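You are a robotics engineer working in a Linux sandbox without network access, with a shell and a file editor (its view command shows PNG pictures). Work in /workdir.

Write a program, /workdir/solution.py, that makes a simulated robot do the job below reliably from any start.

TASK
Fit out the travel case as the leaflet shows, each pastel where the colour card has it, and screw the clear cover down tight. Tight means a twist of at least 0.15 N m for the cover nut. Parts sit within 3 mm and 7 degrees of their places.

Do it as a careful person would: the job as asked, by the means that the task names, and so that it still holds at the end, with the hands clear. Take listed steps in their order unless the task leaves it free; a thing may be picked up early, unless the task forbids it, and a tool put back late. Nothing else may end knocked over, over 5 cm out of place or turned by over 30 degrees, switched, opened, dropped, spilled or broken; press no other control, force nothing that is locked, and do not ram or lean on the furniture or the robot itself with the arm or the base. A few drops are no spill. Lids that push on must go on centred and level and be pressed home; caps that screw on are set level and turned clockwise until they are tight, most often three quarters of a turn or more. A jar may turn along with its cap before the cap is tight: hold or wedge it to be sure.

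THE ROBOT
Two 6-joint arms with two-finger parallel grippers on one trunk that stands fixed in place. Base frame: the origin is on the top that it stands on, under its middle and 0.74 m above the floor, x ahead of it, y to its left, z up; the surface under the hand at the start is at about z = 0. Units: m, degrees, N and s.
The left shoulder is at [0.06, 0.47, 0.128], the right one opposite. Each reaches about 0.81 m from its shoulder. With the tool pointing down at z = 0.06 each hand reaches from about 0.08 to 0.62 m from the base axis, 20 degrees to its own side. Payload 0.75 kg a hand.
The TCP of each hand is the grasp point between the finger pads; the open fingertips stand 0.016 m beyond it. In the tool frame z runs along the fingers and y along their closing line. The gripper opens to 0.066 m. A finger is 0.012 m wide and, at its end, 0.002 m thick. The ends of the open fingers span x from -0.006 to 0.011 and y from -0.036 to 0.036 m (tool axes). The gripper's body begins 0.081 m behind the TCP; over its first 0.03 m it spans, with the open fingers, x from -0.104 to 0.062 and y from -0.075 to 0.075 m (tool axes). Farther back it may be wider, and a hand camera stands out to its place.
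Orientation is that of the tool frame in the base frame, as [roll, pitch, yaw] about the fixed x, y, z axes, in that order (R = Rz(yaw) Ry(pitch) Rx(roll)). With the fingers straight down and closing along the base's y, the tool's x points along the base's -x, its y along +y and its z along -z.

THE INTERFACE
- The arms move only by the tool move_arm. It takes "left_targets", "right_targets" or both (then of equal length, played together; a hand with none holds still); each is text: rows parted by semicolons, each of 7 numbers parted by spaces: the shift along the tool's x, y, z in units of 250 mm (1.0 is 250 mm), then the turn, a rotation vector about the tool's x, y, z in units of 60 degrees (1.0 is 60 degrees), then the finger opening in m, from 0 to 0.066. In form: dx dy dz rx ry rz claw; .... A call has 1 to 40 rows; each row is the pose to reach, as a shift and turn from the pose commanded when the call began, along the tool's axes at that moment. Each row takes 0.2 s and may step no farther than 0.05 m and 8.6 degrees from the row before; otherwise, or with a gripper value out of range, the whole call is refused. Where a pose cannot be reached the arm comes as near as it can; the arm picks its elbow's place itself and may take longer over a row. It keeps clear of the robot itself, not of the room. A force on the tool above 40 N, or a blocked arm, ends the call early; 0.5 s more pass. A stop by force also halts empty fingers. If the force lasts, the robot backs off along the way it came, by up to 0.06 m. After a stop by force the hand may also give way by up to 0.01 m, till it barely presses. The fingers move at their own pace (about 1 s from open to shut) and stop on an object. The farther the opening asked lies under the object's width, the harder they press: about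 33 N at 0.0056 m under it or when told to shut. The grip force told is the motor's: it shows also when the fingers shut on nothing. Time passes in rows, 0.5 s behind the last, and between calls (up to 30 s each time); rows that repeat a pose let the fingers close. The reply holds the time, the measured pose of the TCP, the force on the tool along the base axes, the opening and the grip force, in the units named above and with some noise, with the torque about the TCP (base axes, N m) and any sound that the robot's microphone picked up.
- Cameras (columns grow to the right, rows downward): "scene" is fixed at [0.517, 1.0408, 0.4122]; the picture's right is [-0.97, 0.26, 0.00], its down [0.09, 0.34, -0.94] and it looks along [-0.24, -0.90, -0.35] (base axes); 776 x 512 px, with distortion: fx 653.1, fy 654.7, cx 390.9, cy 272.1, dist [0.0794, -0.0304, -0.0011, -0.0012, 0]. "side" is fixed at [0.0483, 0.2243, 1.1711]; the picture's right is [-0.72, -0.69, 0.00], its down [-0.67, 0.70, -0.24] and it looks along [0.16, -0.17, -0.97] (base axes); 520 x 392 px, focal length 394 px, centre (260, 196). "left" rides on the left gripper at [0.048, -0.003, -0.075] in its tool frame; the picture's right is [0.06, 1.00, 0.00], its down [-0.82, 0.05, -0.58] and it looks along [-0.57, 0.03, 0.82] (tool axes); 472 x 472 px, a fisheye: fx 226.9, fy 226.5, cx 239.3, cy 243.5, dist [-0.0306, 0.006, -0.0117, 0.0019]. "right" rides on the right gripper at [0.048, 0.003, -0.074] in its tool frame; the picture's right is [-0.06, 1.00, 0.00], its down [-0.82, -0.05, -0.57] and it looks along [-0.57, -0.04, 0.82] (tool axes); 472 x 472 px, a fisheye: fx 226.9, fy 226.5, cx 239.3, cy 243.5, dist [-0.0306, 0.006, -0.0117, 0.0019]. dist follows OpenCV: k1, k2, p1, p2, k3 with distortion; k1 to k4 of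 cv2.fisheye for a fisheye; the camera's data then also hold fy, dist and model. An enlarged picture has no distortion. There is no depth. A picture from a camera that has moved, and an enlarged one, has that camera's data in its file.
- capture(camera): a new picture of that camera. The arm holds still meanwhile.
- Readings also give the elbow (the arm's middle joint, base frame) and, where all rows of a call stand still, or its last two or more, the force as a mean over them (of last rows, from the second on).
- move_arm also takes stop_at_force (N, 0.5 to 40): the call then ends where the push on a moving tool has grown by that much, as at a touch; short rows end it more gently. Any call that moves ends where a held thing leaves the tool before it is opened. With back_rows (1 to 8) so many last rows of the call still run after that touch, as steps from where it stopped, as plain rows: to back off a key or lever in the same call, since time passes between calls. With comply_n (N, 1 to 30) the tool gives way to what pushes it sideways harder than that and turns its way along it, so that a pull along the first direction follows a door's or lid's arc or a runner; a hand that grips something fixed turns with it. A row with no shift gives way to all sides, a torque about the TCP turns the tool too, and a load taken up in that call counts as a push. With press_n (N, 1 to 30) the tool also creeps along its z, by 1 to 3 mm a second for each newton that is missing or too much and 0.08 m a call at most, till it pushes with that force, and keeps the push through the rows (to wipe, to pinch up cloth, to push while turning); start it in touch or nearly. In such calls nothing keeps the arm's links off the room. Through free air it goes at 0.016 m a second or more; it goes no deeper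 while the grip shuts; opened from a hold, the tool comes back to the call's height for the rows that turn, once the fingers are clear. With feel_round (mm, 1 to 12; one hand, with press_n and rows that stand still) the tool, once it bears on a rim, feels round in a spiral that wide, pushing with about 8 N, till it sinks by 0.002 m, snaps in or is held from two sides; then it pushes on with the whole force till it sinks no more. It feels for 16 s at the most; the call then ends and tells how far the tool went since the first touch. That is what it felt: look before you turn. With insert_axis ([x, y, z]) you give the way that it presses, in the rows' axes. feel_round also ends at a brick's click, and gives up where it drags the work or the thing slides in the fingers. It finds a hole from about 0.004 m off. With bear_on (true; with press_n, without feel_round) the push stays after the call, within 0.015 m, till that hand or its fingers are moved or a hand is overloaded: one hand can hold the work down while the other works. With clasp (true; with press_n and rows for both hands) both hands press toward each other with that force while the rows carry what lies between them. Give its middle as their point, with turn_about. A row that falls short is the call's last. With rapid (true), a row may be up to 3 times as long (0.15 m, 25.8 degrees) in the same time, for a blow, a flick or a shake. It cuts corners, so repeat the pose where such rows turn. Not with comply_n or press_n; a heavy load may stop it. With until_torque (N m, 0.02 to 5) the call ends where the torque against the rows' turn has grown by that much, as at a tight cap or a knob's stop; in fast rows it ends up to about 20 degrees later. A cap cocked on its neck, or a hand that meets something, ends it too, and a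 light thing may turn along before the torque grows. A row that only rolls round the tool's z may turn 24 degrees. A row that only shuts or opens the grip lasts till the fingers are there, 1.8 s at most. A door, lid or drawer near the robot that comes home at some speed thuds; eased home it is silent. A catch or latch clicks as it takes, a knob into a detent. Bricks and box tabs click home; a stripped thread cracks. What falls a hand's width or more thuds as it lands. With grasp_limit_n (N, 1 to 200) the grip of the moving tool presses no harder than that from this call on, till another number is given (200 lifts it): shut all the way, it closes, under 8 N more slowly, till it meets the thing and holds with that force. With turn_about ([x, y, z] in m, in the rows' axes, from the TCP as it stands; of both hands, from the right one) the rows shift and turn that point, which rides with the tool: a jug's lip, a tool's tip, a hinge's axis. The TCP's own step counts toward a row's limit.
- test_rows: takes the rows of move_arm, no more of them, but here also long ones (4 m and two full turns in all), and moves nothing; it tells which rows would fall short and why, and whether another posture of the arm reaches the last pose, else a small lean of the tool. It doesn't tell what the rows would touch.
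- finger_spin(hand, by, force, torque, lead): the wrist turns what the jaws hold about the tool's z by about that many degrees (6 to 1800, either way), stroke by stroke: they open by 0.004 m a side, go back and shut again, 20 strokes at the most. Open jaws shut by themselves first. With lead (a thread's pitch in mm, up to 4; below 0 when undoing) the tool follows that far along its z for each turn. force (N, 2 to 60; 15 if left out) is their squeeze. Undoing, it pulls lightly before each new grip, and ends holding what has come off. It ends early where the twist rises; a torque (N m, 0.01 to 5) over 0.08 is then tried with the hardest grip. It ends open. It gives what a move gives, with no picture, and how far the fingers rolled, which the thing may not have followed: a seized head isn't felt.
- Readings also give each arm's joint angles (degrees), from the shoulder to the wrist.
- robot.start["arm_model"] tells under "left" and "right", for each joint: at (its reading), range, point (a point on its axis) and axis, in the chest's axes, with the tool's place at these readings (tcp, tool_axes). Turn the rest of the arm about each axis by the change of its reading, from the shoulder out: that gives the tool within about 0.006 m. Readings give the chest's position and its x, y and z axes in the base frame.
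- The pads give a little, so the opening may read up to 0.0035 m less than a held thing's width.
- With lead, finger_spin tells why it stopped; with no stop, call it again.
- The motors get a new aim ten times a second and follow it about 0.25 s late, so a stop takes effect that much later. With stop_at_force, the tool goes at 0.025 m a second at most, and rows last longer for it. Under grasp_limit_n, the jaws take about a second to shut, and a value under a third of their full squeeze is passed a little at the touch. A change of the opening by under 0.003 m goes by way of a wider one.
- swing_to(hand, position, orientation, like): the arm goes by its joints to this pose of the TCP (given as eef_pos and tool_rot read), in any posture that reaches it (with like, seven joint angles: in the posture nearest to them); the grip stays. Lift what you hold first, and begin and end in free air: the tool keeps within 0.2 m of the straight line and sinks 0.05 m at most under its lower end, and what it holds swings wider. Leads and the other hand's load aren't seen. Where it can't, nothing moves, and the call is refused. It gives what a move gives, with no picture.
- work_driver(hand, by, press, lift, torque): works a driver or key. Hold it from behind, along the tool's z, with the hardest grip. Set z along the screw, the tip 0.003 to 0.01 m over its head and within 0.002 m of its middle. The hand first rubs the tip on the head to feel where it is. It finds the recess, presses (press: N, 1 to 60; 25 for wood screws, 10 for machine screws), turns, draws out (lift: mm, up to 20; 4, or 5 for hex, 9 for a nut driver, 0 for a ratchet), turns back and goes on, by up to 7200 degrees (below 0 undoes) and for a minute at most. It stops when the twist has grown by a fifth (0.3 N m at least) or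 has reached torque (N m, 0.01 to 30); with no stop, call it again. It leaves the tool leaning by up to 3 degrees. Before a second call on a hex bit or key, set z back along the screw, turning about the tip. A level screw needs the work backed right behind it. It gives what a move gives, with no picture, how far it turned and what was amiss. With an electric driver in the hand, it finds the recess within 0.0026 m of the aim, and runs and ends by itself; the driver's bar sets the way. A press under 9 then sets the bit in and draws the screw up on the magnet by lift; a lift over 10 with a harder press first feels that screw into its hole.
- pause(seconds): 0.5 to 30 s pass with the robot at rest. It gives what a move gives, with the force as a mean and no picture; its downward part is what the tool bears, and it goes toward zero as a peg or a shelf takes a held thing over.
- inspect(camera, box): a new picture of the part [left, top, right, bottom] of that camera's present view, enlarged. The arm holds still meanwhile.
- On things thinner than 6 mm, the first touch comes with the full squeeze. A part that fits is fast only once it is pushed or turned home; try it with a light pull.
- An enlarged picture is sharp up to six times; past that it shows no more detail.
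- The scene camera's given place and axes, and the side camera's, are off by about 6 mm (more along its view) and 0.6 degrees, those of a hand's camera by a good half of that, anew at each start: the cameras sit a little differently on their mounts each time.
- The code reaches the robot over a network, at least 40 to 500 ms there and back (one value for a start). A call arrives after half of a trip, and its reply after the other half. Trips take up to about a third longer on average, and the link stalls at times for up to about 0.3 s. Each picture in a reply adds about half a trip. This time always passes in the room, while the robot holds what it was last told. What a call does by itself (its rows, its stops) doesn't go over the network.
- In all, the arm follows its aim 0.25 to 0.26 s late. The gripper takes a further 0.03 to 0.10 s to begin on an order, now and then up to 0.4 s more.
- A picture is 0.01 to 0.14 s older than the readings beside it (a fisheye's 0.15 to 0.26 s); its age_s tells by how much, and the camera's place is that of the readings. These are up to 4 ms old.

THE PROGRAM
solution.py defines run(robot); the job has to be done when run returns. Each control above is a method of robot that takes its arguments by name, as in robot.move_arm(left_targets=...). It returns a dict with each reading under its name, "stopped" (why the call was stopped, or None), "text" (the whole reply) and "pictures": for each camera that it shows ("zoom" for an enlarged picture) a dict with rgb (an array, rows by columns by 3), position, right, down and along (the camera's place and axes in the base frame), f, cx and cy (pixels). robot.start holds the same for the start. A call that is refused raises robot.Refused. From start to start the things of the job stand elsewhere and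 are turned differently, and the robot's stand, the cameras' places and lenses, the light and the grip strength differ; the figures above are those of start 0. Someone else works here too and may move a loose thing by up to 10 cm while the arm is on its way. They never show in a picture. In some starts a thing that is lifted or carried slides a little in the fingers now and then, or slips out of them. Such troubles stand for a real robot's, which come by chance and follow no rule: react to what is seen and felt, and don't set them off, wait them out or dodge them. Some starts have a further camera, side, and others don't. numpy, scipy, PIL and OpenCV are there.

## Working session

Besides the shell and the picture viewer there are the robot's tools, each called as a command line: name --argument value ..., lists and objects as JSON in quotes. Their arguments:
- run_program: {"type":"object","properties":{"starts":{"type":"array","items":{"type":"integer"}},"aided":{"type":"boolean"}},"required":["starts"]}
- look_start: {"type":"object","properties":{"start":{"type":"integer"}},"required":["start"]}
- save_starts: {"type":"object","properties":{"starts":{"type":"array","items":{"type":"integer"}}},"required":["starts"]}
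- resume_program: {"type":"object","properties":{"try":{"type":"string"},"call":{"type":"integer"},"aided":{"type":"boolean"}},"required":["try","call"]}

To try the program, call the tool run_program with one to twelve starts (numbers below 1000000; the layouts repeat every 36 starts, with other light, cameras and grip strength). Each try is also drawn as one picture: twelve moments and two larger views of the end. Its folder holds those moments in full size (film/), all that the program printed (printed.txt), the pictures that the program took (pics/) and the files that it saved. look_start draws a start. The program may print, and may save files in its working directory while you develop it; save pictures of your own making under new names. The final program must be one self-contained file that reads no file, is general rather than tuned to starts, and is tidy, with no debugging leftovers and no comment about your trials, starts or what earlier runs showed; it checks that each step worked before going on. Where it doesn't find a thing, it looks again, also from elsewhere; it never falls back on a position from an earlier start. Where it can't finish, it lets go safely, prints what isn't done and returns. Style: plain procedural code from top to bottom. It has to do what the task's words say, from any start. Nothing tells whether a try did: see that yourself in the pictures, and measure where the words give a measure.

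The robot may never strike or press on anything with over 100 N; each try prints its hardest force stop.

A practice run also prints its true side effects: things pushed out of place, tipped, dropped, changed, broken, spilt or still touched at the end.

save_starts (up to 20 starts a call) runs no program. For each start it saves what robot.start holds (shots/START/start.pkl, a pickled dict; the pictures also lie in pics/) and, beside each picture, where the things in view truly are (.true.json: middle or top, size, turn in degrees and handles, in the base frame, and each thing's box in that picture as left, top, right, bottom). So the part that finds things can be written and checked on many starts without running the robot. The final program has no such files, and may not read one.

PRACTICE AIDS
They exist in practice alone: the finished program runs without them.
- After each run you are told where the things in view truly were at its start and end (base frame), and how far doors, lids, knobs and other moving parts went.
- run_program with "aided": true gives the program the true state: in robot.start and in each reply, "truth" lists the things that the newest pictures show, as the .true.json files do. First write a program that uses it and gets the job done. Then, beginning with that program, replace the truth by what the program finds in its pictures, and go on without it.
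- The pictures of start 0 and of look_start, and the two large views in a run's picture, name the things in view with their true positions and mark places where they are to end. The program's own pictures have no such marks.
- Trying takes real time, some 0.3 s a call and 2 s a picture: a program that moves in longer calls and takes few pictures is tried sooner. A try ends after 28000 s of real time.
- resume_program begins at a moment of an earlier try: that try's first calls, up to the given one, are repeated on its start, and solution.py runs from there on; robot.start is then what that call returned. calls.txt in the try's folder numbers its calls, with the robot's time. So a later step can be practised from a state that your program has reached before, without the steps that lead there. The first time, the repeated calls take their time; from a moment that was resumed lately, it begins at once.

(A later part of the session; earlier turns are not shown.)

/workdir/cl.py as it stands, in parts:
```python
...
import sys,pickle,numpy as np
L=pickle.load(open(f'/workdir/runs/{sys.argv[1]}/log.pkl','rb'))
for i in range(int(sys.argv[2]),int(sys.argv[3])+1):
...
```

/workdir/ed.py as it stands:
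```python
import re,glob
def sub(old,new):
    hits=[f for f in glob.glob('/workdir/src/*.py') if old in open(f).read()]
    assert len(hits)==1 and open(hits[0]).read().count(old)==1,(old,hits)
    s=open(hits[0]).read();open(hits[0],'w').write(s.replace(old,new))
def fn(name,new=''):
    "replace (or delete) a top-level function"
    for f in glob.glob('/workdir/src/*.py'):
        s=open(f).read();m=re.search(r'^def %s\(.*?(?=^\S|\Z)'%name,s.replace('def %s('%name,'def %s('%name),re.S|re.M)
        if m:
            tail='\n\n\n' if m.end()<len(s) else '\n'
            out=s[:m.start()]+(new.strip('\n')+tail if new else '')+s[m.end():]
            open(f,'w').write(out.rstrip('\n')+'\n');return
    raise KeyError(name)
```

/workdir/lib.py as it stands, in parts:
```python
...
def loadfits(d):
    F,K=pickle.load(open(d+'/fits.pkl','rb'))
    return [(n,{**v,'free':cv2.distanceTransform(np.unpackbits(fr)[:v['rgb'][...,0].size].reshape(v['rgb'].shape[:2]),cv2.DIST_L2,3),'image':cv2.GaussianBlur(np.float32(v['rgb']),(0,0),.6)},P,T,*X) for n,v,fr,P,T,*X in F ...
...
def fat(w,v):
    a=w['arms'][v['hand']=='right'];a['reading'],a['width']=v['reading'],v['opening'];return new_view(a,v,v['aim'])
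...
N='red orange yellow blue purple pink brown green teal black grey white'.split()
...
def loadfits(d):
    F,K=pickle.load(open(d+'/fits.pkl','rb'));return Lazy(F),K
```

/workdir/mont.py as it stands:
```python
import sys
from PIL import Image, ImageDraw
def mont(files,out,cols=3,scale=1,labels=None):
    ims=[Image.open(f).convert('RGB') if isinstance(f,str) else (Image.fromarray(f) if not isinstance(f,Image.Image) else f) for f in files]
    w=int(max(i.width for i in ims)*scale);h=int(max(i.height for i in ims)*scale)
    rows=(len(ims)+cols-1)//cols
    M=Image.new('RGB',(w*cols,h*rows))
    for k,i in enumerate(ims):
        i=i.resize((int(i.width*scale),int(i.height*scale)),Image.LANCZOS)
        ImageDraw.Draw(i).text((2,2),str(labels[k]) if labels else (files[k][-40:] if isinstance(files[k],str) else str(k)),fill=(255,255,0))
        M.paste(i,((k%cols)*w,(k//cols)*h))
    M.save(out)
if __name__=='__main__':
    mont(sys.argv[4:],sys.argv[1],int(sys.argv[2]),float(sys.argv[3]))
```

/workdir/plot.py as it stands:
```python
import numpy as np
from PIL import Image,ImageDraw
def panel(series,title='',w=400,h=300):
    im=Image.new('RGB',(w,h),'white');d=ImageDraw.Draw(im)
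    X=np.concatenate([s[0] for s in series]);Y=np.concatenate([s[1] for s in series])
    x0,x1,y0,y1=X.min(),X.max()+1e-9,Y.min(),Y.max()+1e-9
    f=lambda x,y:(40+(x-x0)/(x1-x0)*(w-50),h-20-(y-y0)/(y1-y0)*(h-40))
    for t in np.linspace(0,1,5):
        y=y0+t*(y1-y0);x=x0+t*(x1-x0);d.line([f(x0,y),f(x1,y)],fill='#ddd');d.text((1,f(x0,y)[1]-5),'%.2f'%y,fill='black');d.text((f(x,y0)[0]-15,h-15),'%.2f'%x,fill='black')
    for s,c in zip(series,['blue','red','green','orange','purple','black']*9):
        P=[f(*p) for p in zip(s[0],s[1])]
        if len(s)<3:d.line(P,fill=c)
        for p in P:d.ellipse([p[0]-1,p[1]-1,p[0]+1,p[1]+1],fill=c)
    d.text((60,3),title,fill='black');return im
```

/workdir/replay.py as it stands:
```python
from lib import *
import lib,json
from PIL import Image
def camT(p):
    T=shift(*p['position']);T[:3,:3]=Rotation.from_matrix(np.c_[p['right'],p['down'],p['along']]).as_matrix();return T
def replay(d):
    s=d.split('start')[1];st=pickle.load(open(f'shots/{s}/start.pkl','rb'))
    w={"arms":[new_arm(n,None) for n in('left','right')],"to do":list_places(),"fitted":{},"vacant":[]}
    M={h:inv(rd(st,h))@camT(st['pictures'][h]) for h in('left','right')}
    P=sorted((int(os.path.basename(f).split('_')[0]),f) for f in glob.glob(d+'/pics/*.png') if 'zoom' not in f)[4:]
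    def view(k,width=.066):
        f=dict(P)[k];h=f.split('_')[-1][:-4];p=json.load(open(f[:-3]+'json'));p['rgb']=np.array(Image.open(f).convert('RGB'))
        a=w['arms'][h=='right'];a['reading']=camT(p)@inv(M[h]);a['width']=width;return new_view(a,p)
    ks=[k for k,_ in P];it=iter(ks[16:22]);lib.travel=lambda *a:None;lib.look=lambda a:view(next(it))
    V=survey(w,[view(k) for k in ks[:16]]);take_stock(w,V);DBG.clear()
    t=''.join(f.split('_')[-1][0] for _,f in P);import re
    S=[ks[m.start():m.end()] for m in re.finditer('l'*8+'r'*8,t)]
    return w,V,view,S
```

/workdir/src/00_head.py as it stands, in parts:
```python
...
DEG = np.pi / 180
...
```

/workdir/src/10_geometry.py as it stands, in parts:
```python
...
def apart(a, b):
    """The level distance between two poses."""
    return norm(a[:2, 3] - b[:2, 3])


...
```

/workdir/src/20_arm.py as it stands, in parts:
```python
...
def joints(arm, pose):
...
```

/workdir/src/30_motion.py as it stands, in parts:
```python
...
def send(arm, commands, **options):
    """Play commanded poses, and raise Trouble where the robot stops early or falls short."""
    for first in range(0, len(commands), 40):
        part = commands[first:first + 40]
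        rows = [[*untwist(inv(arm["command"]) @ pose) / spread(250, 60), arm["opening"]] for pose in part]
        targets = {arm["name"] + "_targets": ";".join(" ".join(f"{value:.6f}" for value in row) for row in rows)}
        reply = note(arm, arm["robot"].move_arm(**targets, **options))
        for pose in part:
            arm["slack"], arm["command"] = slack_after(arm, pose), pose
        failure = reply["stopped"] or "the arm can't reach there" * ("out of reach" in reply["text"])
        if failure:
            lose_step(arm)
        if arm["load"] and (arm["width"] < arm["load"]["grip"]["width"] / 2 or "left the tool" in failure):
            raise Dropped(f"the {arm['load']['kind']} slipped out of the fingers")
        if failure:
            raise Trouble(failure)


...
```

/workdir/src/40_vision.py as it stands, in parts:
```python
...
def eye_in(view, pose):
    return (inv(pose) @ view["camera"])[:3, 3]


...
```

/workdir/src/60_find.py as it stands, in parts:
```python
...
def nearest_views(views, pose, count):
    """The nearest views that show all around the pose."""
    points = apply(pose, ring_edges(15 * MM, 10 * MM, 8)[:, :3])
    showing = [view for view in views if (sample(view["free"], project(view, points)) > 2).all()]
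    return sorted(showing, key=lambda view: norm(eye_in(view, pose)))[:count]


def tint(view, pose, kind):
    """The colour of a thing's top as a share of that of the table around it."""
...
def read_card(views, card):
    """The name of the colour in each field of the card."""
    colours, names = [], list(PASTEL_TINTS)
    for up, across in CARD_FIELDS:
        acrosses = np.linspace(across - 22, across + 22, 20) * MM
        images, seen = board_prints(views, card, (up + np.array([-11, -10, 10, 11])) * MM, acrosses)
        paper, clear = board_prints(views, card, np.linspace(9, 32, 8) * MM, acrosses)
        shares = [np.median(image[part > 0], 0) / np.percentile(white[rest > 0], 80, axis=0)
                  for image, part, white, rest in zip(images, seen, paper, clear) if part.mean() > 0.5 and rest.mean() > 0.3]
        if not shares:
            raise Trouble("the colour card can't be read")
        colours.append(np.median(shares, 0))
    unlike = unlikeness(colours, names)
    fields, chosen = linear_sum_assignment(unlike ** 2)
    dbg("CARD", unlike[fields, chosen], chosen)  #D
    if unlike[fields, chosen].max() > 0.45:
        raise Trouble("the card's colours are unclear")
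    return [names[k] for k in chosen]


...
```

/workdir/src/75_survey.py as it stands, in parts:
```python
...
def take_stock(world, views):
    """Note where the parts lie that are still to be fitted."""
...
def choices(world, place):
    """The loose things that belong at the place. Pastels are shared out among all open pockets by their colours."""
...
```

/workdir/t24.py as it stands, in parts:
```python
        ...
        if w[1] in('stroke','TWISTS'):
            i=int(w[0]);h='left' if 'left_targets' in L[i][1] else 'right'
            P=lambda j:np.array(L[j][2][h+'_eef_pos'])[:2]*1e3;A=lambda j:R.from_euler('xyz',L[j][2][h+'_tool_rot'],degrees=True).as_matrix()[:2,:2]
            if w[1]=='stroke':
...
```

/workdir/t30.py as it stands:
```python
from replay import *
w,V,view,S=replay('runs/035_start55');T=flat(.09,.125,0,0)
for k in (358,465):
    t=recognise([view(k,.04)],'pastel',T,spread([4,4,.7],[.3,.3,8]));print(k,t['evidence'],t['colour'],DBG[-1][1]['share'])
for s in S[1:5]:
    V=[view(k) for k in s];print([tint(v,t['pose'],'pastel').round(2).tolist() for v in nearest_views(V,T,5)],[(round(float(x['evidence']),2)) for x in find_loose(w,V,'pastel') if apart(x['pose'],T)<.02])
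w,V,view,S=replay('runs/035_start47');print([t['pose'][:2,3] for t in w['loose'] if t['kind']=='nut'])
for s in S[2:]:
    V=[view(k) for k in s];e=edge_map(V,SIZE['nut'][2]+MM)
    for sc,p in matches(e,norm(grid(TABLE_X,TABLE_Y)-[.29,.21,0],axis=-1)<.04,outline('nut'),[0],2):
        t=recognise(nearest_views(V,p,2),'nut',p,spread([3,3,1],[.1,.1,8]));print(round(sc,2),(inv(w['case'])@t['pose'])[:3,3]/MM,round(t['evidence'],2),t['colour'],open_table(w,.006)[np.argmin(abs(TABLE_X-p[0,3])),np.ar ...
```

View /workdir/v/a.png

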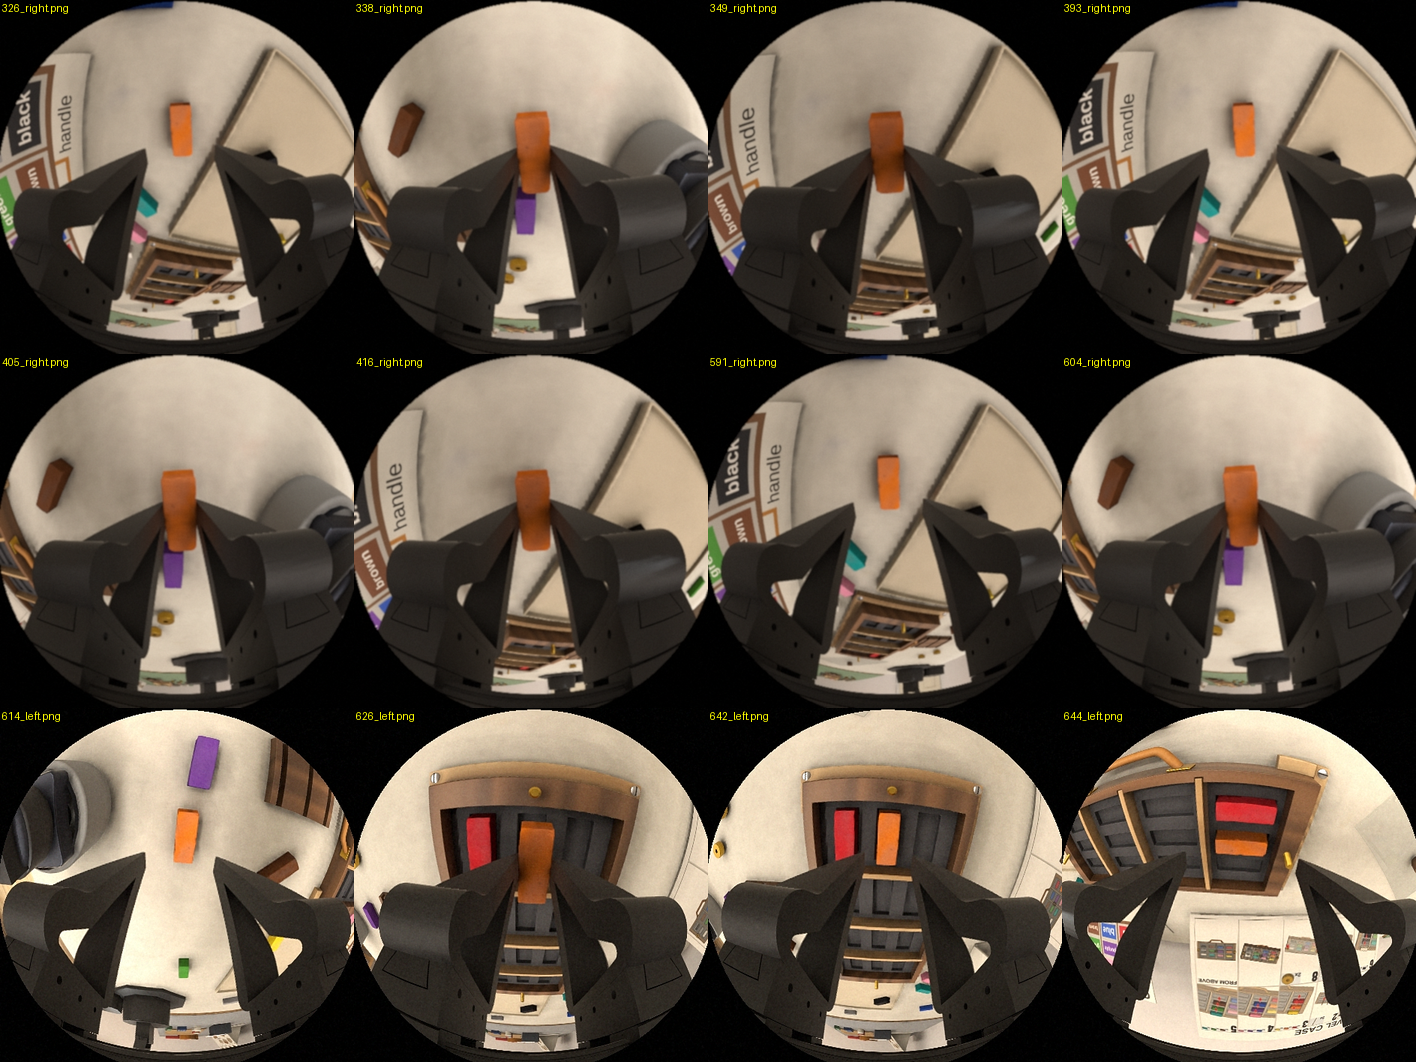

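```bash
cd /workdir && python3 - <<'E'
from ed import *
sub('part.mean() > 0.5 and rest.mean() > 0.3','part.mean() > 0.3 and rest.mean() > 0.2')
E
sed -i '2,6d' t30.py; python3 t30.py; python3 - <<'E'
from replay import *
import re
for d in sorted(glob.glob('runs/02[3-9]_*')+glob.glob('runs/03[23]_*')):
    try: L=pickle.load(open(d+'/log.pkl','rb'))
    except Exception: continue
    for i,(n,k,r) in enumerate(L):
        if isinstance(r,dict) and 'out of reach' in r.get('text',''):
            h='left' if 'left_targets' in k else 'right';t=r['text'];j=t.find('out of reach')
            print(d[5:],i,h,r[h+'_eef_pos'],r[h+'_tool_rot'],t[max(j-50,0):j+130].replace('\n',' '))
w,V,view,S=replay('runs/035_start56')
for k in (338,405,604):
    v=view(k,.016);print(v['reading'][:3,3],Rotation.from_matrix(v['reading'][:3,:3]).as_euler('xyz',True),joints(w['arms'][1],v['reading'])/DEG,v['tool'][:3,3])
E
sed -n 305,325p runs/035_start56/calls.txt | tr '\n' ';'
```

```text
[array([0.17, 0.25]), array([0.05, 0.1 ])]
0.9 [-91.16  55.51   0.32] 1.12 [0.8  0.67 0.25] False
0.39 [-74.09  37.41   0.41] 0.29 [0.63 0.6  0.41] False
0.91 [-91.3   55.95   1.02] 1.22 [0.83 0.71 0.25] False
0.38 [-107.1    25.47    0.05] -1.16 [0.86 0.97 1.13] False
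0.91 [-91.    55.27  -0.05] 1.11 [0.81 0.7  0.25] False
0.4 [-100.02   24.25    0.12] -0.87 [0.96 1.06 1.09] False
0.91 [-91.21  55.47  -0.25] 1.14 [0.81 0.7  0.25] False
0.4 [-74.56  32.26  -0.41] 0.34 [0.71 0.65 0.48] False
023_start4 441 left [0.0992, -0.1535, 0.0319] [177.6, 27.4, 135.8] .7] left_elbow: [0.0441, 0.198, 0.2681] left hand out of reach, approached as far as the arm can: row 2 (row 2: the arm would meet the robot's body; short by 0.004 m and 0.0 degree
023_start4 442 left [0.0992, -0.1535, 0.0319] [177.6, 27.4, 135.8] 7.7] left_elbow: [0.0441, 0.198, 0.267] left hand out of reach, approached as far as the arm can: row 2 (row 2: the arm would meet the robot's body; short by 0.005 m and 0.0 degree
023_start4 443 left [0.0992, -0.1536, 0.0319] [177.6, 27.4, 135.9] 7.7] left_elbow: [0.0441, 0.198, 0.267] left hand out of reach, approached as far as the arm can: row 2 (row 2: the arm would meet the robot's body; short by 0.006 m and 0.0 degree
023_start4 444 left [0.0993, -0.1536, 0.0318] [177.6, 27.4, 135.9] 7.7] left_elbow: [0.0441, 0.198, 0.267] left hand out of reach, approached as far as the arm can: row 2 (row 2: the arm would meet the robot's body; short by 0.004 m and 0.0 degree
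023_start4 445 left [0.0993, -0.1536, 0.0318] [177.6, 27.4, 135.9] 7.7] left_elbow: [0.0441, 0.198, 0.267] left hand out of reach, approached as far as the arm can: row 1 (row 1: the arm would meet the robot's body; short by 0.003 m and 0.0 degree
023_start4 446 left [0.0993, -0.1536, 0.0318] [177.6, 27.4, 135.9] 7.7] left_elbow: [0.0441, 0.198, 0.267] left hand out of reach, approached as far as the arm can: row 1 (row 1: the arm would meet the robot's body; short by 0.003 m and 0.0 degree
023_start4 447 left [0.0993, -0.1537, 0.0317] [177.6, 27.4, 135.9] 7.7] left_elbow: [0.0441, 0.198, 0.267] left hand out of reach, approached as far as the arm can: row 2 (row 2: the arm would meet the robot's body; short by 0.005 m and 0.0 degree
023_start4 448 left [0.0993, -0.1537, 0.0317] [177.6, 27.4, 135.9] 7.7] left_elbow: [0.0441, 0.198, 0.267] left hand out of reach, approached as far as the arm can: row 2 (row 2: the arm would meet the robot's body; short by 0.005 m and 0.0 degree
023_start4 449 left [0.0993, -0.1537, 0.0317] [177.6, 27.4, 135.9] 7.7] left_elbow: [0.0441, 0.198, 0.267] left hand out of reach, approached as far as the arm can: row 2 (row 2: the arm would meet the robot's body; short by 0.005 m and 0.0 degree
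023_start4 450 left [0.0993, -0.1537, 0.0316] [177.6, 27.4, 135.9] 7.7] left_elbow: [0.0441, 0.198, 0.267] left hand out of reach, approached as far as the arm can: row 2 (row 2: the arm would meet the robot's body; short by 0.005 m and 0.0 degree
023_start4 451 left [0.0993, -0.1537, 0.0316] [177.6, 27.4, 135.9] 7.7] left_elbow: [0.0441, 0.198, 0.267] left hand out of reach, approached as far as the arm can: row 2 (row 2: the arm would meet the robot's body; short by 0.005 m and 0.0 degree
023_start4 452 left [0.0993, -0.1537, 0.0316] [177.6, 27.4, 135.9] 7.7] left_elbow: [0.0441, 0.198, 0.267] left hand out of reach, approached as far as the arm can: row 2 (row 2: the arm would meet the robot's body; short by 0.005 m and 0.0 degree
023_start4 453 left [0.0994, -0.1538, 0.0315] [177.6, 27.4, 135.9] 7.7] left_elbow: [0.0441, 0.198, 0.267] left hand out of reach, approached as far as the arm can: row 2 (row 2: the arm would meet the robot's body; short by 0.005 m and 0.0 degree
023_start4 454 left [0.0994, -0.1538, 0.0315] [177.6, 27.4, 135.9] 7.7] left_elbow: [0.0441, 0.198, 0.267] left hand out of reach, approached as far as the arm can: row 2 (row 2: the arm would meet the robot's body; short by 0.005 m and 0.0 degree
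023_start4 455 left [0.0994, -0.1538, 0.0315] [177.6, 27.4, 135.9] 7.7] left_elbow: [0.0441, 0.198, 0.267] left hand out of reach, approached as far as the arm can: row 2 (row 2: the arm would meet the robot's body; short by 0.004 m and 0.0 degree
023_start4 456 left [0.0994, -0.1538, 0.0314] [177.6, 27.4, 135.9] 7.7] left_elbow: [0.0441, 0.198, 0.267] left hand out of reach, approached as far as the arm can: row 2 (row 2: the arm would meet the robot's body; short by 0.006 m and 0.0 degree
023_start4 457 left [0.0994, -0.1538, 0.0314] [177.6, 27.4, 135.9] 7.7] left_elbow: [0.0441, 0.198, 0.267] left hand out of reach, approached as far as the arm can: row 2 (row 2: the arm would meet the robot's body; short by 0.004 m and 0.0 degree
023_start4 458 left [0.0994, -0.1538, 0.0314] [177.6, 27.4, 135.9] 7.7] left_elbow: [0.0441, 0.198, 0.267] left hand out of reach, approached as far as the arm can: row 1 (row 1: the arm would meet the robot's body; short by 0.003 m and 0.0 degree
023_start4 459 left [0.0994, -0.1538, 0.0314] [177.6, 27.4, 135.9] 7.7] left_elbow: [0.0441, 0.198, 0.267] left hand out of reach, approached as far as the arm can: row 2 (row 2: the arm would meet the robot's body; short by 0.004 m and 0.0 degree
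023_start4 460 left [0.0993, -0.1537, 0.0314] [177.6, 27.4, 135.9] 7.7] left_elbow: [0.0441, 0.198, 0.267] left hand out of reach, approached as far as the arm can: row 2 (row 2: the arm would meet the robot's body; short by 0.005 m and 0.0 degree
023_start4 461 left [0.0993, -0.1537, 0.0314] [177.6, 27.4, 135.9] 7.7] left_elbow: [0.0441, 0.198, 0.267] left hand out of reach, approached as far as the arm can: row 2 (row 2: the arm would meet the robot's body; short by 0.005 m and 0.0 degree
023_start4 462 left [0.0993, -0.1537, 0.0314] [177.6, 27.4, 135.9] 7.7] left_elbow: [0.0441, 0.198, 0.267] left hand out of reach, approached as far as the arm can: row 2 (row 2: the arm would meet the robot's body; short by 0.005 m and 0.0 degree
023_start4 463 left [0.0994, -0.1537, 0.0313] [177.6, 27.4, 135.9] 7.7] left_elbow: [0.0441, 0.198, 0.267] left hand out of reach, approached as far as the arm can: row 1 (row 1: the arm would meet the robot's body; short by 0.003 m and 0.0 degree
023_start4 464 left [0.0994, -0.1537, 0.0313] [177.6, 27.4, 135.9] 7.7] left_elbow: [0.0441, 0.198, 0.267] left hand out of reach, approached as far as the arm can: row 2 (row 2: the arm would meet the robot's body; short by 0.005 m and 0.0 degree
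023_start4 465 left [0.0994, -0.1538, 0.0313] [177.6, 27.4, 136.0] 7.7] left_elbow: [0.0441, 0.198, 0.267] left hand out of reach, approached as far as the arm can: row 2 (row 2: the arm would meet the robot's body; short by 0.005 m and 0.0 degree
023_start4 466 left [0.0994, -0.1538, 0.0313] [177.6, 27.4, 136.0] 7.7] left_elbow: [0.0441, 0.198, 0.267] left hand out of reach, approached as far as the arm can: row 2 (row 2: the arm would meet the robot's body; short by 0.005 m and 0.0 degree
023_start4 467 left [0.0994, -0.1538, 0.0312] [177.6, 27.4, 136.0] 7.7] left_elbow: [0.0441, 0.198, 0.267] left hand out of reach, approached as far as the arm can: row 2 (row 2: the arm would meet the robot's body; short by 0.005 m and 0.0 degree
023_start4 468 left [0.0994, -0.1538, 0.0312] [177.6, 27.4, 136.0] 7.7] left_elbow: [0.0441, 0.198, 0.267] left hand out of reach, approached as far as the arm can: row 2 (row 2: the arm would meet the robot's body; short by 0.005 m and 0.0 degree
023_start4 469 left [0.0994, -0.1538, 0.0312] [177.6, 27.4, 136.0] 7.7] left_elbow: [0.0441, 0.198, 0.267] left hand out of reach, approached as far as the arm can: row 2 (row 2: the arm would meet the robot's body; short by 0.006 m and 0.0 degree
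023_start4 470 left [0.0994, -0.1538, 0.0311] [177.6, 27.4, 136.0] 7.7] left_elbow: [0.0441, 0.198, 0.267] left hand out of reach, approached as far as the arm can: row 2 (row 2: the arm would meet the robot's body; short by 0.005 m and 0.0 degree
023_start4 471 left [0.0994, -0.1538, 0.0311] [177.6, 27.4, 136.0] 7.8] left_elbow: [0.0441, 0.198, 0.267] left hand out of reach, approached as far as the arm can: row 2 (row 2: the arm would meet the robot's body; short by 0.005 m and 0.0 degree
023_start4 472 left [0.0994, -0.1538, 0.0311] [177.6, 27.4, 136.0] 7.8] left_elbow: [0.0441, 0.198, 0.267] left hand out of reach, approached as far as the arm can: row 2 (row 2: the arm would meet the robot's body; short by 0.006 m and 0.0 degree
023_start4 473 left [0.0994, -0.1538, 0.0311] [177.6, 27.4, 136.0] 7.8] left_elbow: [0.0441, 0.198, 0.267] left hand out of reach, approached as far as the arm can: row 2 (row 2: the arm would meet the robot's body; short by 0.004 m and 0.0 degree
023_start4 474 left [0.0995, -0.1538, 0.031] [177.6, 27.4, 136.0] 7.8] left_elbow: [0.0441, 0.198, 0.267] left hand out of reach, approached as far as the arm can: row 2 (row 2: the arm would meet the robot's body; short by 0.005 m and 0.0 degree
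023_start4 475 left [0.0995, -0.1538, 0.031] [177.6, 27.4, 136.0] 7.8] left_elbow: [0.0441, 0.198, 0.267] left hand out of reach, approached as far as the arm can: row 2 (row 2: the arm would meet the robot's body; short by 0.005 m and 0.0 degree
023_start4 476 left [0.0995, -0.1538, 0.031] [177.6, 27.4, 136.0] .8] left_elbow: [0.045, 0.1982, 0.2671] left hand out of reach, approached as far as the arm can: row 1 (row 1: the arm would meet the robot's body; short by 0.003 m and 0.0 degree
023_start4 477 left [0.0995, -0.1538, 0.031] [177.6, 27.4, 136.0] .8] left_elbow: [0.045, 0.1982, 0.2671] left hand out of reach, approached as far as the arm can: row 2 (row 2: the arm would meet the robot's body; short by 0.005 m and 0.0 degree
023_start4 478 left [0.0995, -0.1538, 0.0309] [177.6, 27.4, 136.0] .8] left_elbow: [0.045, 0.1982, 0.2671] left hand out of reach, approached as far as the arm can: row 2 (row 2: the arm would meet the robot's body; short by 0.005 m and 0.0 degree
023_start4 479 left [0.0995, -0.1538, 0.0309] [177.6, 27.4, 136.0] .8] left_elbow: [0.045, 0.1982, 0.2671] left hand out of reach, approached as far as the arm can: row 2 (row 2: the arm would meet the robot's body; short by 0.005 m and 0.0 degree
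023_start4 480 left [0.0995, -0.1538, 0.0309] [177.6, 27.4, 136.0] .8] left_elbow: [0.045, 0.1982, 0.2671] left hand out of reach, approached as far as the arm can: row 1 (row 1: the arm would meet the robot's body; short by 0.003 m and 0.0 degree
023_start4 481 left [0.0995, -0.1538, 0.0309] [177.6, 27.4, 136.0] .8] left_elbow: [0.045, 0.1982, 0.2671] left hand out of reach, approached as far as the arm can: row 2 (row 2: the arm would meet the robot's body; short by 0.005 m and 0.0 degree
023_start4 482 left [0.0995, -0.1538, 0.0309] [177.6, 27.4, 136.0] .8] left_elbow: [0.045, 0.1982, 0.2671] left hand out of reach, approached as far as the arm can: row 2 (row 2: the arm would meet the robot's body; short by 0.005 m and 0.0 degree
023_start4 483 left [0.0996, -0.1541, 0.0308] [177.6, 27.4, 136.0] .8] left_elbow: [0.045, 0.1982, 0.2671] left hand out of reach, approached as far as the arm can: row 2 (row 2: the arm would meet the robot's body; short by 0.005 m and 0.0 degree
023_start4 484 left [0.0996, -0.1541, 0.0308] [177.6, 27.4, 136.0] .8] left_elbow: [0.045, 0.1982, 0.2671] left hand out of reach, approached as far as the arm can: row 2 (row 2: the arm would meet the robot's body; short by 0.004 m and 0.0 degree
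023_start4 485 left [0.0996, -0.1541, 0.0308] [177.6, 27.4, 136.0] .8] left_elbow: [0.045, 0.1982, 0.2671] left hand out of reach, approached as far as the arm can: row 2 (row 2: the arm would meet the robot's body; short by 0.004 m and 0.0 degree
023_start4 486 left [0.0996, -0.1541, 0.0308] [177.6, 27.4, 136.0] 8] left_elbow: [0.0451, 0.1979, 0.2662] left hand out of reach, approached as far as the arm can: row 1 (row 1: the arm would meet the robot's body; short by 0.003 m and 0.0 degree
023_start4 487 left [0.0958, -0.1837, 0.062] [177.5, 28.1, 135.2] .9] left_elbow: [0.0411, 0.1739, 0.202] left hand out of reach, approached as far as the arm can: row 3 (row 3: the arm is stretched; short by 0.018 m and 1.0 degrees) right_eef_po
023_start4 488 left [0.0991, -0.1838, 0.0678] [177.8, 28.4, 135.4] 9.3] left_elbow: [0.0429, 0.173, 0.201] left hand out of reach, approached as far as the arm can: row 1 (row 1: the arm is stretched; short by 0.031 m and 1.0 degrees) right_eef_po
023_start4 490 left [0.1, -0.1844, 0.0658] [177.6, 28.2, 135.2] 3] left_elbow: [0.0429, 0.1709, 0.1889] left hand out of reach, approached as far as the arm can: row 1 (row 1: the arm is stretched; short by 0.02 m and 1.0 degrees) right_eef_pos
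023_start4 494 left [0.101, -0.1526, 0.0361] [176.4, 28.1, 134.0] 56.6] left_elbow: [0.044, 0.2001, 0.27] left hand out of reach, approached as far as the arm can: row 1 (row 1: the arm would meet the robot's body; short by 0.003 m and 0.0 degree
023_start4 495 left [0.1011, -0.1524, 0.0361] [176.4, 28.1, 134.0] .6] left_elbow: [0.044, 0.1999, 0.2709] left hand out of reach, approached as far as the arm can: row 2 (row 2: the arm would meet the robot's body; short by 0.004 m and 0.0 degree
023_start4 496 left [0.1012, -0.1524, 0.0361] [176.3, 28.1, 134.0] .6] left_elbow: [0.044, 0.1999, 0.2709] left hand out of reach, approached as far as the arm can: row 2 (row 2: the arm would meet the robot's body; short by 0.004 m and 0.0 degree
023_start4 497 left [0.1012, -0.1523, 0.0361] [176.3, 28.1, 134.0] .6] left_elbow: [0.044, 0.1999, 0.2709] left hand out of reach, approached as far as the arm can: row 2 (row 2: the arm would meet the robot's body; short by 0.005 m and 0.0 degree
023_start4 498 left [0.1012, -0.1523, 0.0361] [176.3, 28.1, 134.0] .6] left_elbow: [0.044, 0.1999, 0.2709] left hand out of reach, approached as far as the arm can: row 2 (row 2: the arm would meet the robot's body; short by 0.005 m and 0.0 degree
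023_start4 499 left [0.1011, -0.1523, 0.0363] [176.3, 28.1, 134.0] .6] left_elbow: [0.044, 0.1999, 0.2709] left hand out of reach, approached as far as the arm can: row 2 (row 2: the arm would meet the robot's body; short by 0.005 m and 0.0 degree
023_start4 500 left [0.1011, -0.1523, 0.0363] [176.3, 28.1, 134.0] .6] left_elbow: [0.044, 0.1999, 0.2709] left hand out of reach, approached as far as the arm can: row 2 (row 2: the arm would meet the robot's body; short by 0.004 m and 0.0 degree
023_start4 501 left [0.1012, -0.1522, 0.0363] [176.3, 28.1, 134.0] .6] left_elbow: [0.044, 0.1999, 0.2709] left hand out of reach, approached as far as the arm can: row 2 (row 2: the arm would meet the robot's body; short by 0.005 m and 0.0 degree
023_start4 502 left [0.1012, -0.1522, 0.0363] [176.3, 28.1, 134.0] .6] left_elbow: [0.044, 0.1999, 0.2709] left hand out of reach, approached as far as the arm can: row 2 (row 2: the arm would meet the robot's body; short by 0.005 m and 0.0 degree
023_start4 503 left [0.1012, -0.1521, 0.0363] [176.3, 28.1, 134.0] .6] left_elbow: [0.044, 0.1999, 0.2709] left hand out of reach, approached as far as the arm can: row 2 (row 2: the arm would meet the robot's body; short by 0.004 m and 0.0 degree
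< truncated lines 69-313 >
...4.1, 18.4, 176.3] .2] left_elbow: [0.236, 0.5442, 0.3671] left hand out of reach, approached as far as the arm can: row 3 (row 3: joint 5 at its end (1 is at the shoulder); short by 0.005 m and 0.0 
023_start4 835 left [0.0564, 0.4083, 0.3001] [-174.3, 18.5, 176.2] 7] left_elbow: [0.2301, 0.5689, 0.3619] left hand out of reach, approached as far as the arm can: row 5 (row 5: joint 5 at its end (1 is at the shoulder); short by 0.005 m and 0.0 
023_start4 838 left [0.3848, 0.3494, 0.4662] [-173.1, 16.5, 178.9] 8.7] left_elbow: [0.163, 0.4339, 0.414] left hand out of reach, approached as far as the arm can: row 14 (row 14: joint 5 at its end (1 is at the shoulder); short by 0.006 m and 0.
023_start4 839 left [0.3896, 0.3489, 0.4646] [-173.2, 16.8, 179.2] .7] left_elbow: [0.1649, 0.433, 0.4131] left hand out of reach, approached as far as the arm can: row 2 (row 2: joint 5 at its end (1 is at the shoulder); short by 0.006 m and 0.0 
023_start4 840 left [0.3899, 0.3487, 0.4657] [-173.1, 17.0, 179.1] 18.6] left_elbow: [0.167, 0.432, 0.412] left hand out of reach, approached as far as the arm can: row 2 (row 2: joint 5 at its end (1 is at the shoulder); short by 0.006 m and 0.0 
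023_start4 841 left [0.3934, 0.3484, 0.466] [-173.1, 17.2, 179.2] .5] left_elbow: [0.1741, 0.4301, 0.409] left hand out of reach, approached as far as the arm can: row 2 (row 2: joint 5 at its end (1 is at the shoulder); short by 0.006 m and 0.0 
023_start4 842 left [0.3991, 0.3465, 0.4619] [-172.9, 17.3, 179.2] .5] left_elbow: [0.173, 0.4299, 0.4091] left hand out of reach, approached as far as the arm can: row 2 (row 2: joint 5 at its end (1 is at the shoulder); short by 0.006 m and 0.0 
023_start4 843 left [0.3984, 0.3471, 0.4652] [-172.7, 17.8, 179.3] .6] left_elbow: [0.175, 0.4302, 0.4092] left hand out of reach, approached as far as the arm can: row 2 (row 2: joint 5 at its end (1 is at the shoulder); short by 0.006 m and 0.0 
023_start4 844 left [0.4012, 0.3468, 0.4653] [-172.7, 17.9, 179.4] 5] left_elbow: [0.1832, 0.4279, 0.4052] left hand out of reach, approached as far as the arm can: row 2 (row 2: joint 5 at its end (1 is at the shoulder); short by 0.006 m and 0.0 
023_start4 845 left [0.403, 0.3472, 0.4656] [-172.7, 18.3, 179.5] 4] left_elbow: [0.1832, 0.4279, 0.4052] left hand out of reach, approached as far as the arm can: row 2 (row 2: joint 5 at its end (1 is at the shoulder); short by 0.006 m and 0.0 
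023_start4 846 left [0.4046, 0.3454, 0.4663] [-172.3, 18.8, 179.4] .5] left_elbow: [0.1819, 0.4281, 0.405] left hand out of reach, approached as far as the arm can: row 2 (row 2: joint 5 at its end (1 is at the shoulder); short by 0.005 m and 0.0 
023_start4 847 left [0.4068, 0.3446, 0.465] [-172.3, 18.5, 179.4] .5] left_elbow: [0.1891, 0.426, 0.4019] left hand out of reach, approached as far as the arm can: row 1 (row 1: joint 5 at its end (1 is at the shoulder); short by 0.003 m and 0.0 
023_start4 848 left [0.4091, 0.3455, 0.465] [-172.5, 19.0, 179.8] .5] left_elbow: [0.188, 0.4258, 0.4021] left hand out of reach, approached as far as the arm can: row 2 (row 2: joint 5 at its end (1 is at the shoulder); short by 0.006 m and 0.0 
023_start4 849 left [0.4103, 0.3452, 0.4653] [-172.5, 19.1, 179.8]  18.5] left_elbow: [0.1919, 0.424, 0.4] left hand out of reach, approached as far as the arm can: row 1 (row 1: joint 5 at its end (1 is at the shoulder); short by 0.004 m and 0.0 
023_start4 850 left [0.4139, 0.3432, 0.463] [-172.2, 19.2, 179.6]  18.5] left_elbow: [0.1919, 0.424, 0.4] left hand out of reach, approached as far as the arm can: row 2 (row 2: joint 5 at its end (1 is at the shoulder); short by 0.006 m and 0.0 
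023_start4 851 left [0.415, 0.3424, 0.4639] [-172.1, 19.4, 179.6] 8.6] left_elbow: [0.1981, 0.422, 0.397] left hand out of reach, approached as far as the arm can: row 2 (row 2: joint 5 at its end (1 is at the shoulder); short by 0.006 m and 0.0 
023_start4 852 left [0.4217, 0.3401, 0.4588] [-172.1, 19.4, 179.7] 6] left_elbow: [0.1947, 0.4231, 0.3989] left hand out of reach, approached as far as the arm can: row 2 (row 2: joint 5 at its end (1 is at the shoulder); short by 0.006 m and 0.0 
023_start4 853 left [0.4201, 0.3405, 0.4614] [-171.9, 19.8, 179.7] 6] left_elbow: [0.1959, 0.4229, 0.3979] left hand out of reach, approached as far as the arm can: row 2 (row 2: joint 5 at its end (1 is at the shoulder); short by 0.006 m and 0.0 
023_start4 854 left [0.4202, 0.3404, 0.4627] [-171.9, 20.0, 179.7] .6] left_elbow: [0.202, 0.4209, 0.3952] left hand out of reach, approached as far as the arm can: row 1 (row 1: joint 5 at its end (1 is at the shoulder); short by 0.003 m and 0.0 
023_start4 855 left [0.4215, 0.3405, 0.464] [-171.8, 20.6, -179.8] 8] left_elbow: [0.2039, 0.4201, 0.3929] left hand out of reach, approached as far as the arm can: row 2 (row 2: joint 5 at its end (1 is at the shoulder); short by 0.006 m and 0.0 
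023_start4 856 left [0.4232, 0.3399, 0.4629] [-171.8, 20.6, -179.8] 9] left_elbow: [0.2061, 0.4189, 0.3919] left hand out of reach, approached as far as the arm can: row 1 (row 1: joint 5 at its end (1 is at the shoulder); short by 0.003 m and 0.0 
023_start4 857 left [0.4231, 0.3396, 0.4629] [-171.9, 20.6, -179.8] 9] left_elbow: [0.2061, 0.4189, 0.3919] left hand out of reach, approached as far as the arm can: row 1 (row 1: joint 5 at its end (1 is at the shoulder); short by 0.004 m and 0.0 
023_start4 858 left [0.4234, 0.3386, 0.4629] [-171.7, 20.6, -179.8] 9.0] left_elbow: [0.207, 0.419, 0.3919] left hand out of reach, approached as far as the arm can: row 1 (row 1: joint 5 at its end (1 is at the shoulder); short by 0.003 m and 0.0 
023_start4 859 left [0.4237, 0.3384, 0.4632] [-171.6, 20.8, -179.7] 19.1] left_elbow: [0.207, 0.419, 0.391] left hand out of reach, approached as far as the arm can: row 1 (row 1: joint 5 at its end (1 is at the shoulder); short by 0.003 m and 0.0 
023_start4 860 left [0.4255, 0.3367, 0.4622] [-171.5, 20.9, -179.7] 9.2] left_elbow: [0.207, 0.4179, 0.391] left hand out of reach, approached as far as the arm can: row 2 (row 2: joint 5 at its end (1 is at the shoulder); short by 0.006 m and 0.0 
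023_start4 861 left [0.426, 0.3361, 0.4632] [-171.4, 21.3, -179.7] 9.2] left_elbow: [0.207, 0.4179, 0.391] left hand out of reach, approached as far as the arm can: row 1 (row 1: joint 5 at its end (1 is at the shoulder); short by 0.003 m and 0.0 
023_start4 862 left [0.4266, 0.3352, 0.4626] [-171.4, 21.3, -179.7] 3] left_elbow: [0.2081, 0.4167, 0.3909] left hand out of reach, approached as far as the arm can: row 1 (row 1: joint 5 at its end (1 is at the shoulder); short by 0.004 m and 0.0 
023_start4 863 left [0.4272, 0.3348, 0.4625] [-171.4, 21.3, -179.7] 9.3] left_elbow: [0.2082, 0.4169, 0.39] left hand out of reach, approached as far as the arm can: row 1 (row 1: joint 5 at its end (1 is at the shoulder); short by 0.004 m and 0.0 
023_start4 864 left [0.4283, 0.334, 0.4623] [-171.3, 21.5, -179.6] 9.3] left_elbow: [0.2082, 0.4169, 0.39] left hand out of reach, approached as far as the arm can: row 1 (row 1: the arm is stretched; short by 0.004 m and 0.0 degrees) right_eef_po
023_start4 865 left [0.4281, 0.3337, 0.4623] [-171.3, 21.6, -179.6] .4] left_elbow: [0.2088, 0.416, 0.3899] left hand out of reach, approached as far as the arm can: row 1 (row 1: the arm is stretched; short by 0.003 m and 0.0 degrees) right_eef_po
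023_start4 866 left [0.4281, 0.3333, 0.4622] [-171.3, 21.6, -179.6] .4] left_elbow: [0.2088, 0.416, 0.3899] left hand out of reach, approached as far as the arm can: row 1 (row 1: joint 5 at its end (1 is at the shoulder); short by 0.004 m and 0.0 
023_start4 867 left [0.4317, 0.331, 0.4594] [-171.3, 21.5, -179.7] 9.5] left_elbow: [0.212, 0.415, 0.3879] left hand out of reach, approached as far as the arm can: row 1 (row 1: joint 5 at its end (1 is at the shoulder); short by 0.004 m and 0.0 
023_start4 868 left [0.4332, 0.3299, 0.4576] [-171.4, 21.2, -179.7] .6] left_elbow: [0.2129, 0.4137, 0.387] left hand out of reach, approached as far as the arm can: row 1 (row 1: joint 5 at its end (1 is at the shoulder); short by 0.003 m and 0.0 
023_start4 869 left [0.4331, 0.3296, 0.4577] [-171.4, 21.3, -179.7] 6] left_elbow: [0.2119, 0.4139, 0.3879] left hand out of reach, approached as far as the arm can: row 1 (row 1: joint 5 at its end (1 is at the shoulder); short by 0.003 m and 0.0 
023_start4 874 left [0.1131, -0.1649, 0.0205] [-163.4, 21.0, -163.8] 06.7] left_elbow: [0.046, 0.17, 0.1861] left hand out of reach, approached as far as the arm can: row 31 (row 31: joint 2 at its end (1 is at the shoulder); short by 0.004 m and 0.
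023_start4 875 left [0.1128, -0.1666, 0.0205] [-163.0, 21.2, -163.5] .7] left_elbow: [0.0452, 0.169, 0.1818] left hand out of reach, approached as far as the arm can: row 2 (row 2: joint 2 at its end (1 is at the shoulder); short by 0.005 m and 0.0 
023_start4 876 left [0.1126, -0.1673, 0.0204] [-162.5, 21.2, -163.5] 4] left_elbow: [0.0448, 0.1701, 0.1871] left hand out of reach, approached as far as the arm can: row 2 (row 2: joint 2 at its end (1 is at the shoulder); short by 0.005 m and 0.0 
023_start4 877 left [0.1125, -0.1675, 0.0204] [-162.4, 21.2, -163.5] 4] left_elbow: [0.0448, 0.1701, 0.1871] left hand out of reach, approached as far as the arm can: row 1 (row 1: the arm would meet the robot's body; short by 0.004 m and 0.0 degree
023_start4 878 left [0.1125, -0.1676, 0.0204] [-162.4, 21.2, -163.5] 4] left_elbow: [0.0448, 0.1701, 0.1871] left hand out of reach, approached as far as the arm can: row 1 (row 1: the arm would meet the robot's body; short by 0.004 m and 0.0 degree
023_start4 879 left [0.1125, -0.1677, 0.0204] [-162.3, 21.2, -163.5] 7.5] left_elbow: [0.0449, 0.17, 0.1878] left hand out of reach, approached as far as the arm can: row 1 (row 1: the arm would meet the robot's body; short by 0.004 m and 0.0 degree
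023_start4 880 left [0.1125, -0.1678, 0.0204] [-162.3, 21.2, -163.5] 7.5] left_elbow: [0.0449, 0.17, 0.1878] left hand out of reach, approached as far as the arm can: row 1 (row 1: the arm would meet the robot's body; short by 0.004 m and 0.0 degree
023_start4 881 left [0.1122, -0.1679, 0.0204] [-162.3, 21.2, -163.5] 7.5] left_elbow: [0.0449, 0.17, 0.1878] left hand out of reach, approached as far as the arm can: row 1 (row 1: the arm would meet the robot's body; short by 0.004 m and 0.0 degree
023_start4 882 left [0.1122, -0.168, 0.0204] [-162.2, 21.2, -163.5] 7.5] left_elbow: [0.0449, 0.17, 0.1878] left hand out of reach, approached as far as the arm can: row 1 (row 1: the arm would meet the robot's body; short by 0.004 m and 0.0 degree
023_start4 883 left [0.1122, -0.168, 0.0204] [-162.2, 21.2, -163.5] 7.5] left_elbow: [0.0449, 0.17, 0.1878] left hand out of reach, approached as far as the arm can: row 1 (row 1: the arm would meet the robot's body; short by 0.004 m and 0.0 degree
023_start4 884 left [0.1122, -0.168, 0.0204] [-162.2, 21.2, -163.5] 07.5] left_elbow: [0.045, 0.171, 0.188] left hand out of reach, approached as far as the arm can: row 1 (row 1: the arm would meet the robot's body; short by 0.004 m and 0.0 degree
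023_start4 885 left [0.1122, -0.1681, 0.0204] [-162.2, 21.2, -163.5] 07.5] left_elbow: [0.045, 0.171, 0.188] left hand out of reach, approached as far as the arm can: row 1 (row 1: the arm would meet the robot's body; short by 0.004 m and 0.0 degree
023_start4 886 left [0.1122, -0.1681, 0.0204] [-162.2, 21.2, -163.5] 07.5] left_elbow: [0.045, 0.171, 0.188] left hand out of reach, approached as far as the arm can: row 1 (row 1: the arm would meet the robot's body; short by 0.004 m and 0.0 degree
023_start4 887 left [0.1122, -0.1681, 0.0204] [-162.2, 21.2, -163.5] 07.5] left_elbow: [0.045, 0.171, 0.188] left hand out of reach, approached as far as the arm can: row 1 (row 1: the arm would meet the robot's body; short by 0.004 m and 0.0 degree
023_start4 888 left [0.1122, -0.1681, 0.0204] [-162.2, 21.2, -163.5] 07.5] left_elbow: [0.045, 0.171, 0.188] left hand out of reach, approached as far as the arm can: row 1 (row 1: the arm would meet the robot's body; short by 0.004 m and 0.0 degree
023_start4 889 left [0.1122, -0.1681, 0.0204] [-162.2, 21.2, -163.5] 07.5] left_elbow: [0.045, 0.171, 0.188] left hand out of reach, approached as far as the arm can: row 1 (row 1: the arm would meet the robot's body; short by 0.004 m and 0.0 degree
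023_start4 890 left [0.1122, -0.1681, 0.0204] [-162.2, 21.2, -163.5] 07.5] left_elbow: [0.045, 0.171, 0.188] left hand out of reach, approached as far as the arm can: row 1 (row 1: the arm would meet the robot's body; short by 0.004 m and 0.0 degree
023_start4 891 left [0.1122, -0.1681, 0.0204] [-162.2, 21.2, -163.5] 07.5] left_elbow: [0.045, 0.171, 0.188] left hand out of reach, approached as far as the arm can: row 1 (row 1: the arm would meet the robot's body; short by 0.004 m and 0.0 degree
023_start4 892 left [0.1122, -0.1681, 0.0204] [-162.2, 21.2, -163.5] 07.5] left_elbow: [0.045, 0.171, 0.188] left hand out of reach, approached as far as the arm can: row 1 (row 1: the arm would meet the robot's body; short by 0.004 m and 0.0 degree
023_start4 893 left [0.1122, -0.1681, 0.0204] [-162.2, 21.2, -163.5] 07.5] left_elbow: [0.045, 0.171, 0.188] left hand out of reach, approached as far as the arm can: row 1 (row 1: the arm would meet the robot's body; short by 0.004 m and 0.0 degree
023_start4 894 left [0.1122, -0.1681, 0.0204] [-162.2, 21.2, -163.5] 07.5] left_elbow: [0.045, 0.171, 0.188] left hand out of reach, approached as far as the arm can: row 1 (row 1: the arm would meet the robot's body; short by 0.004 m and 0.0 degree
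023_start4 895 left [0.1122, -0.1681, 0.0204] [-162.2, 21.2, -163.5] 07.5] left_elbow: [0.045, 0.171, 0.188] left hand out of reach, approached as far as the arm can: row 1 (row 1: the arm would meet the robot's body; short by 0.004 m and 0.0 degree
033_start68 716 left [0.2101, 0.4986, 0.0866] [-177.3, 39.4, 76.7] .3] left_elbow: [0.0681, 0.477, 0.4341] left hand out of reach, approached as far as the arm can: row 20 (row 20: the arm would meet the robot's body; short by 0.008 m and 1.0 degr
[ 0.11 -0.01  0.04] [-175.95    2.33  -85.71] [85.57 37.09 79.5  -4.19 60.56 -6.67] [ 0.11 -0.02  0.04]
[ 0.11 -0.01  0.04] [-176.06    2.48  -85.88] [85.33 36.48 80.17 -4.04 60.35 -6.8 ] [ 0.12 -0.02  0.04]
[ 0.11 -0.01  0.04] [-176.15    2.34  -85.85] [85.49 36.97 79.06 -3.95 61.14 -6.76] [ 0.11 -0.02  0.04]
305 561.1 s move_arm;306 561.9 s swing_to;307 567.0 s move_arm;308 567.1 s capture;309 568.9 s move_arm;310 570.3 s move_arm;311 571.7 s move_arm;312 573.1 s move_arm;313 574.4 s move_arm;314 576.2 s move_arm;315 578.6 s move_arm;316 584.5 s move_arm;317 586.7 s move_arm;318 586.8 s capture;319 589.7 s move_arm;320 589.8 s capture;321 591.9 s move_arm;322 592.0 s capture;323 594.9 s move_arm;324 595.0 s capture;325 597.5 s move_arm;
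```

```bash
cd /workdir && cat > t31.py <<'E'
from lib import *
import lib,gc
D=[]
for d in sorted(glob.glob('runs/02[459]_*')+glob.glob('runs/03[234]_*')):
    try: F,K=loadfits(d);w,V=K['stock'][0]
    except Exception as e: continue
    del K;gc.collect();DBG.clear()
    V=[fat(w,v) for v in V];w.setdefault('vacant',[]);take_stock(w,V)
    for p in w['to do']:
        if p['kind']!='pastel': continue
        c=choices(w,p)
        if not c: print(d,'missing',p['name']);continue
        T=c[0]['pose'];far=[tint(v,T,'pastel') for v in nearest_views(V,T,5)];near=[]
        for i in range(len(F)):
            if F.F[i][0]=='pastel' and apart(F.F[i][4],T)<.006 and norm(eye_in(F.F[i][1],T))<.19:
                n,v,P,Q,*X=F[i];near.append(tint(v,Q,'pastel'));break
        D.append((d[5:],N[p['field']],far,near))
    del F
pickle.dump(D,open('v/tints.pkl','wb'));print(len(D))
E
timeout 575 python3 t31.py
```

```text
Traceback (most recent call last):
  File "/workdir/t31.py", line 11, in <module>
    c=choices(w,p)
  File "/workdir/src/75_survey.py", line 90, in choices
    unlike = unlikeness([thing["colour"] for thing in things], [world["colours"][pocket["field"]] for pocket in pockets])
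  File "/workdir/src/60_find.py", line 77, in unlikeness
    difference = np.array(tints)[:, None] - [PASTEL_TINTS[name] for name in names]
                                             ~~~~~~~~~~~~^^^^^^
TypeError: unhashable type: 'numpy.ndarray'
```

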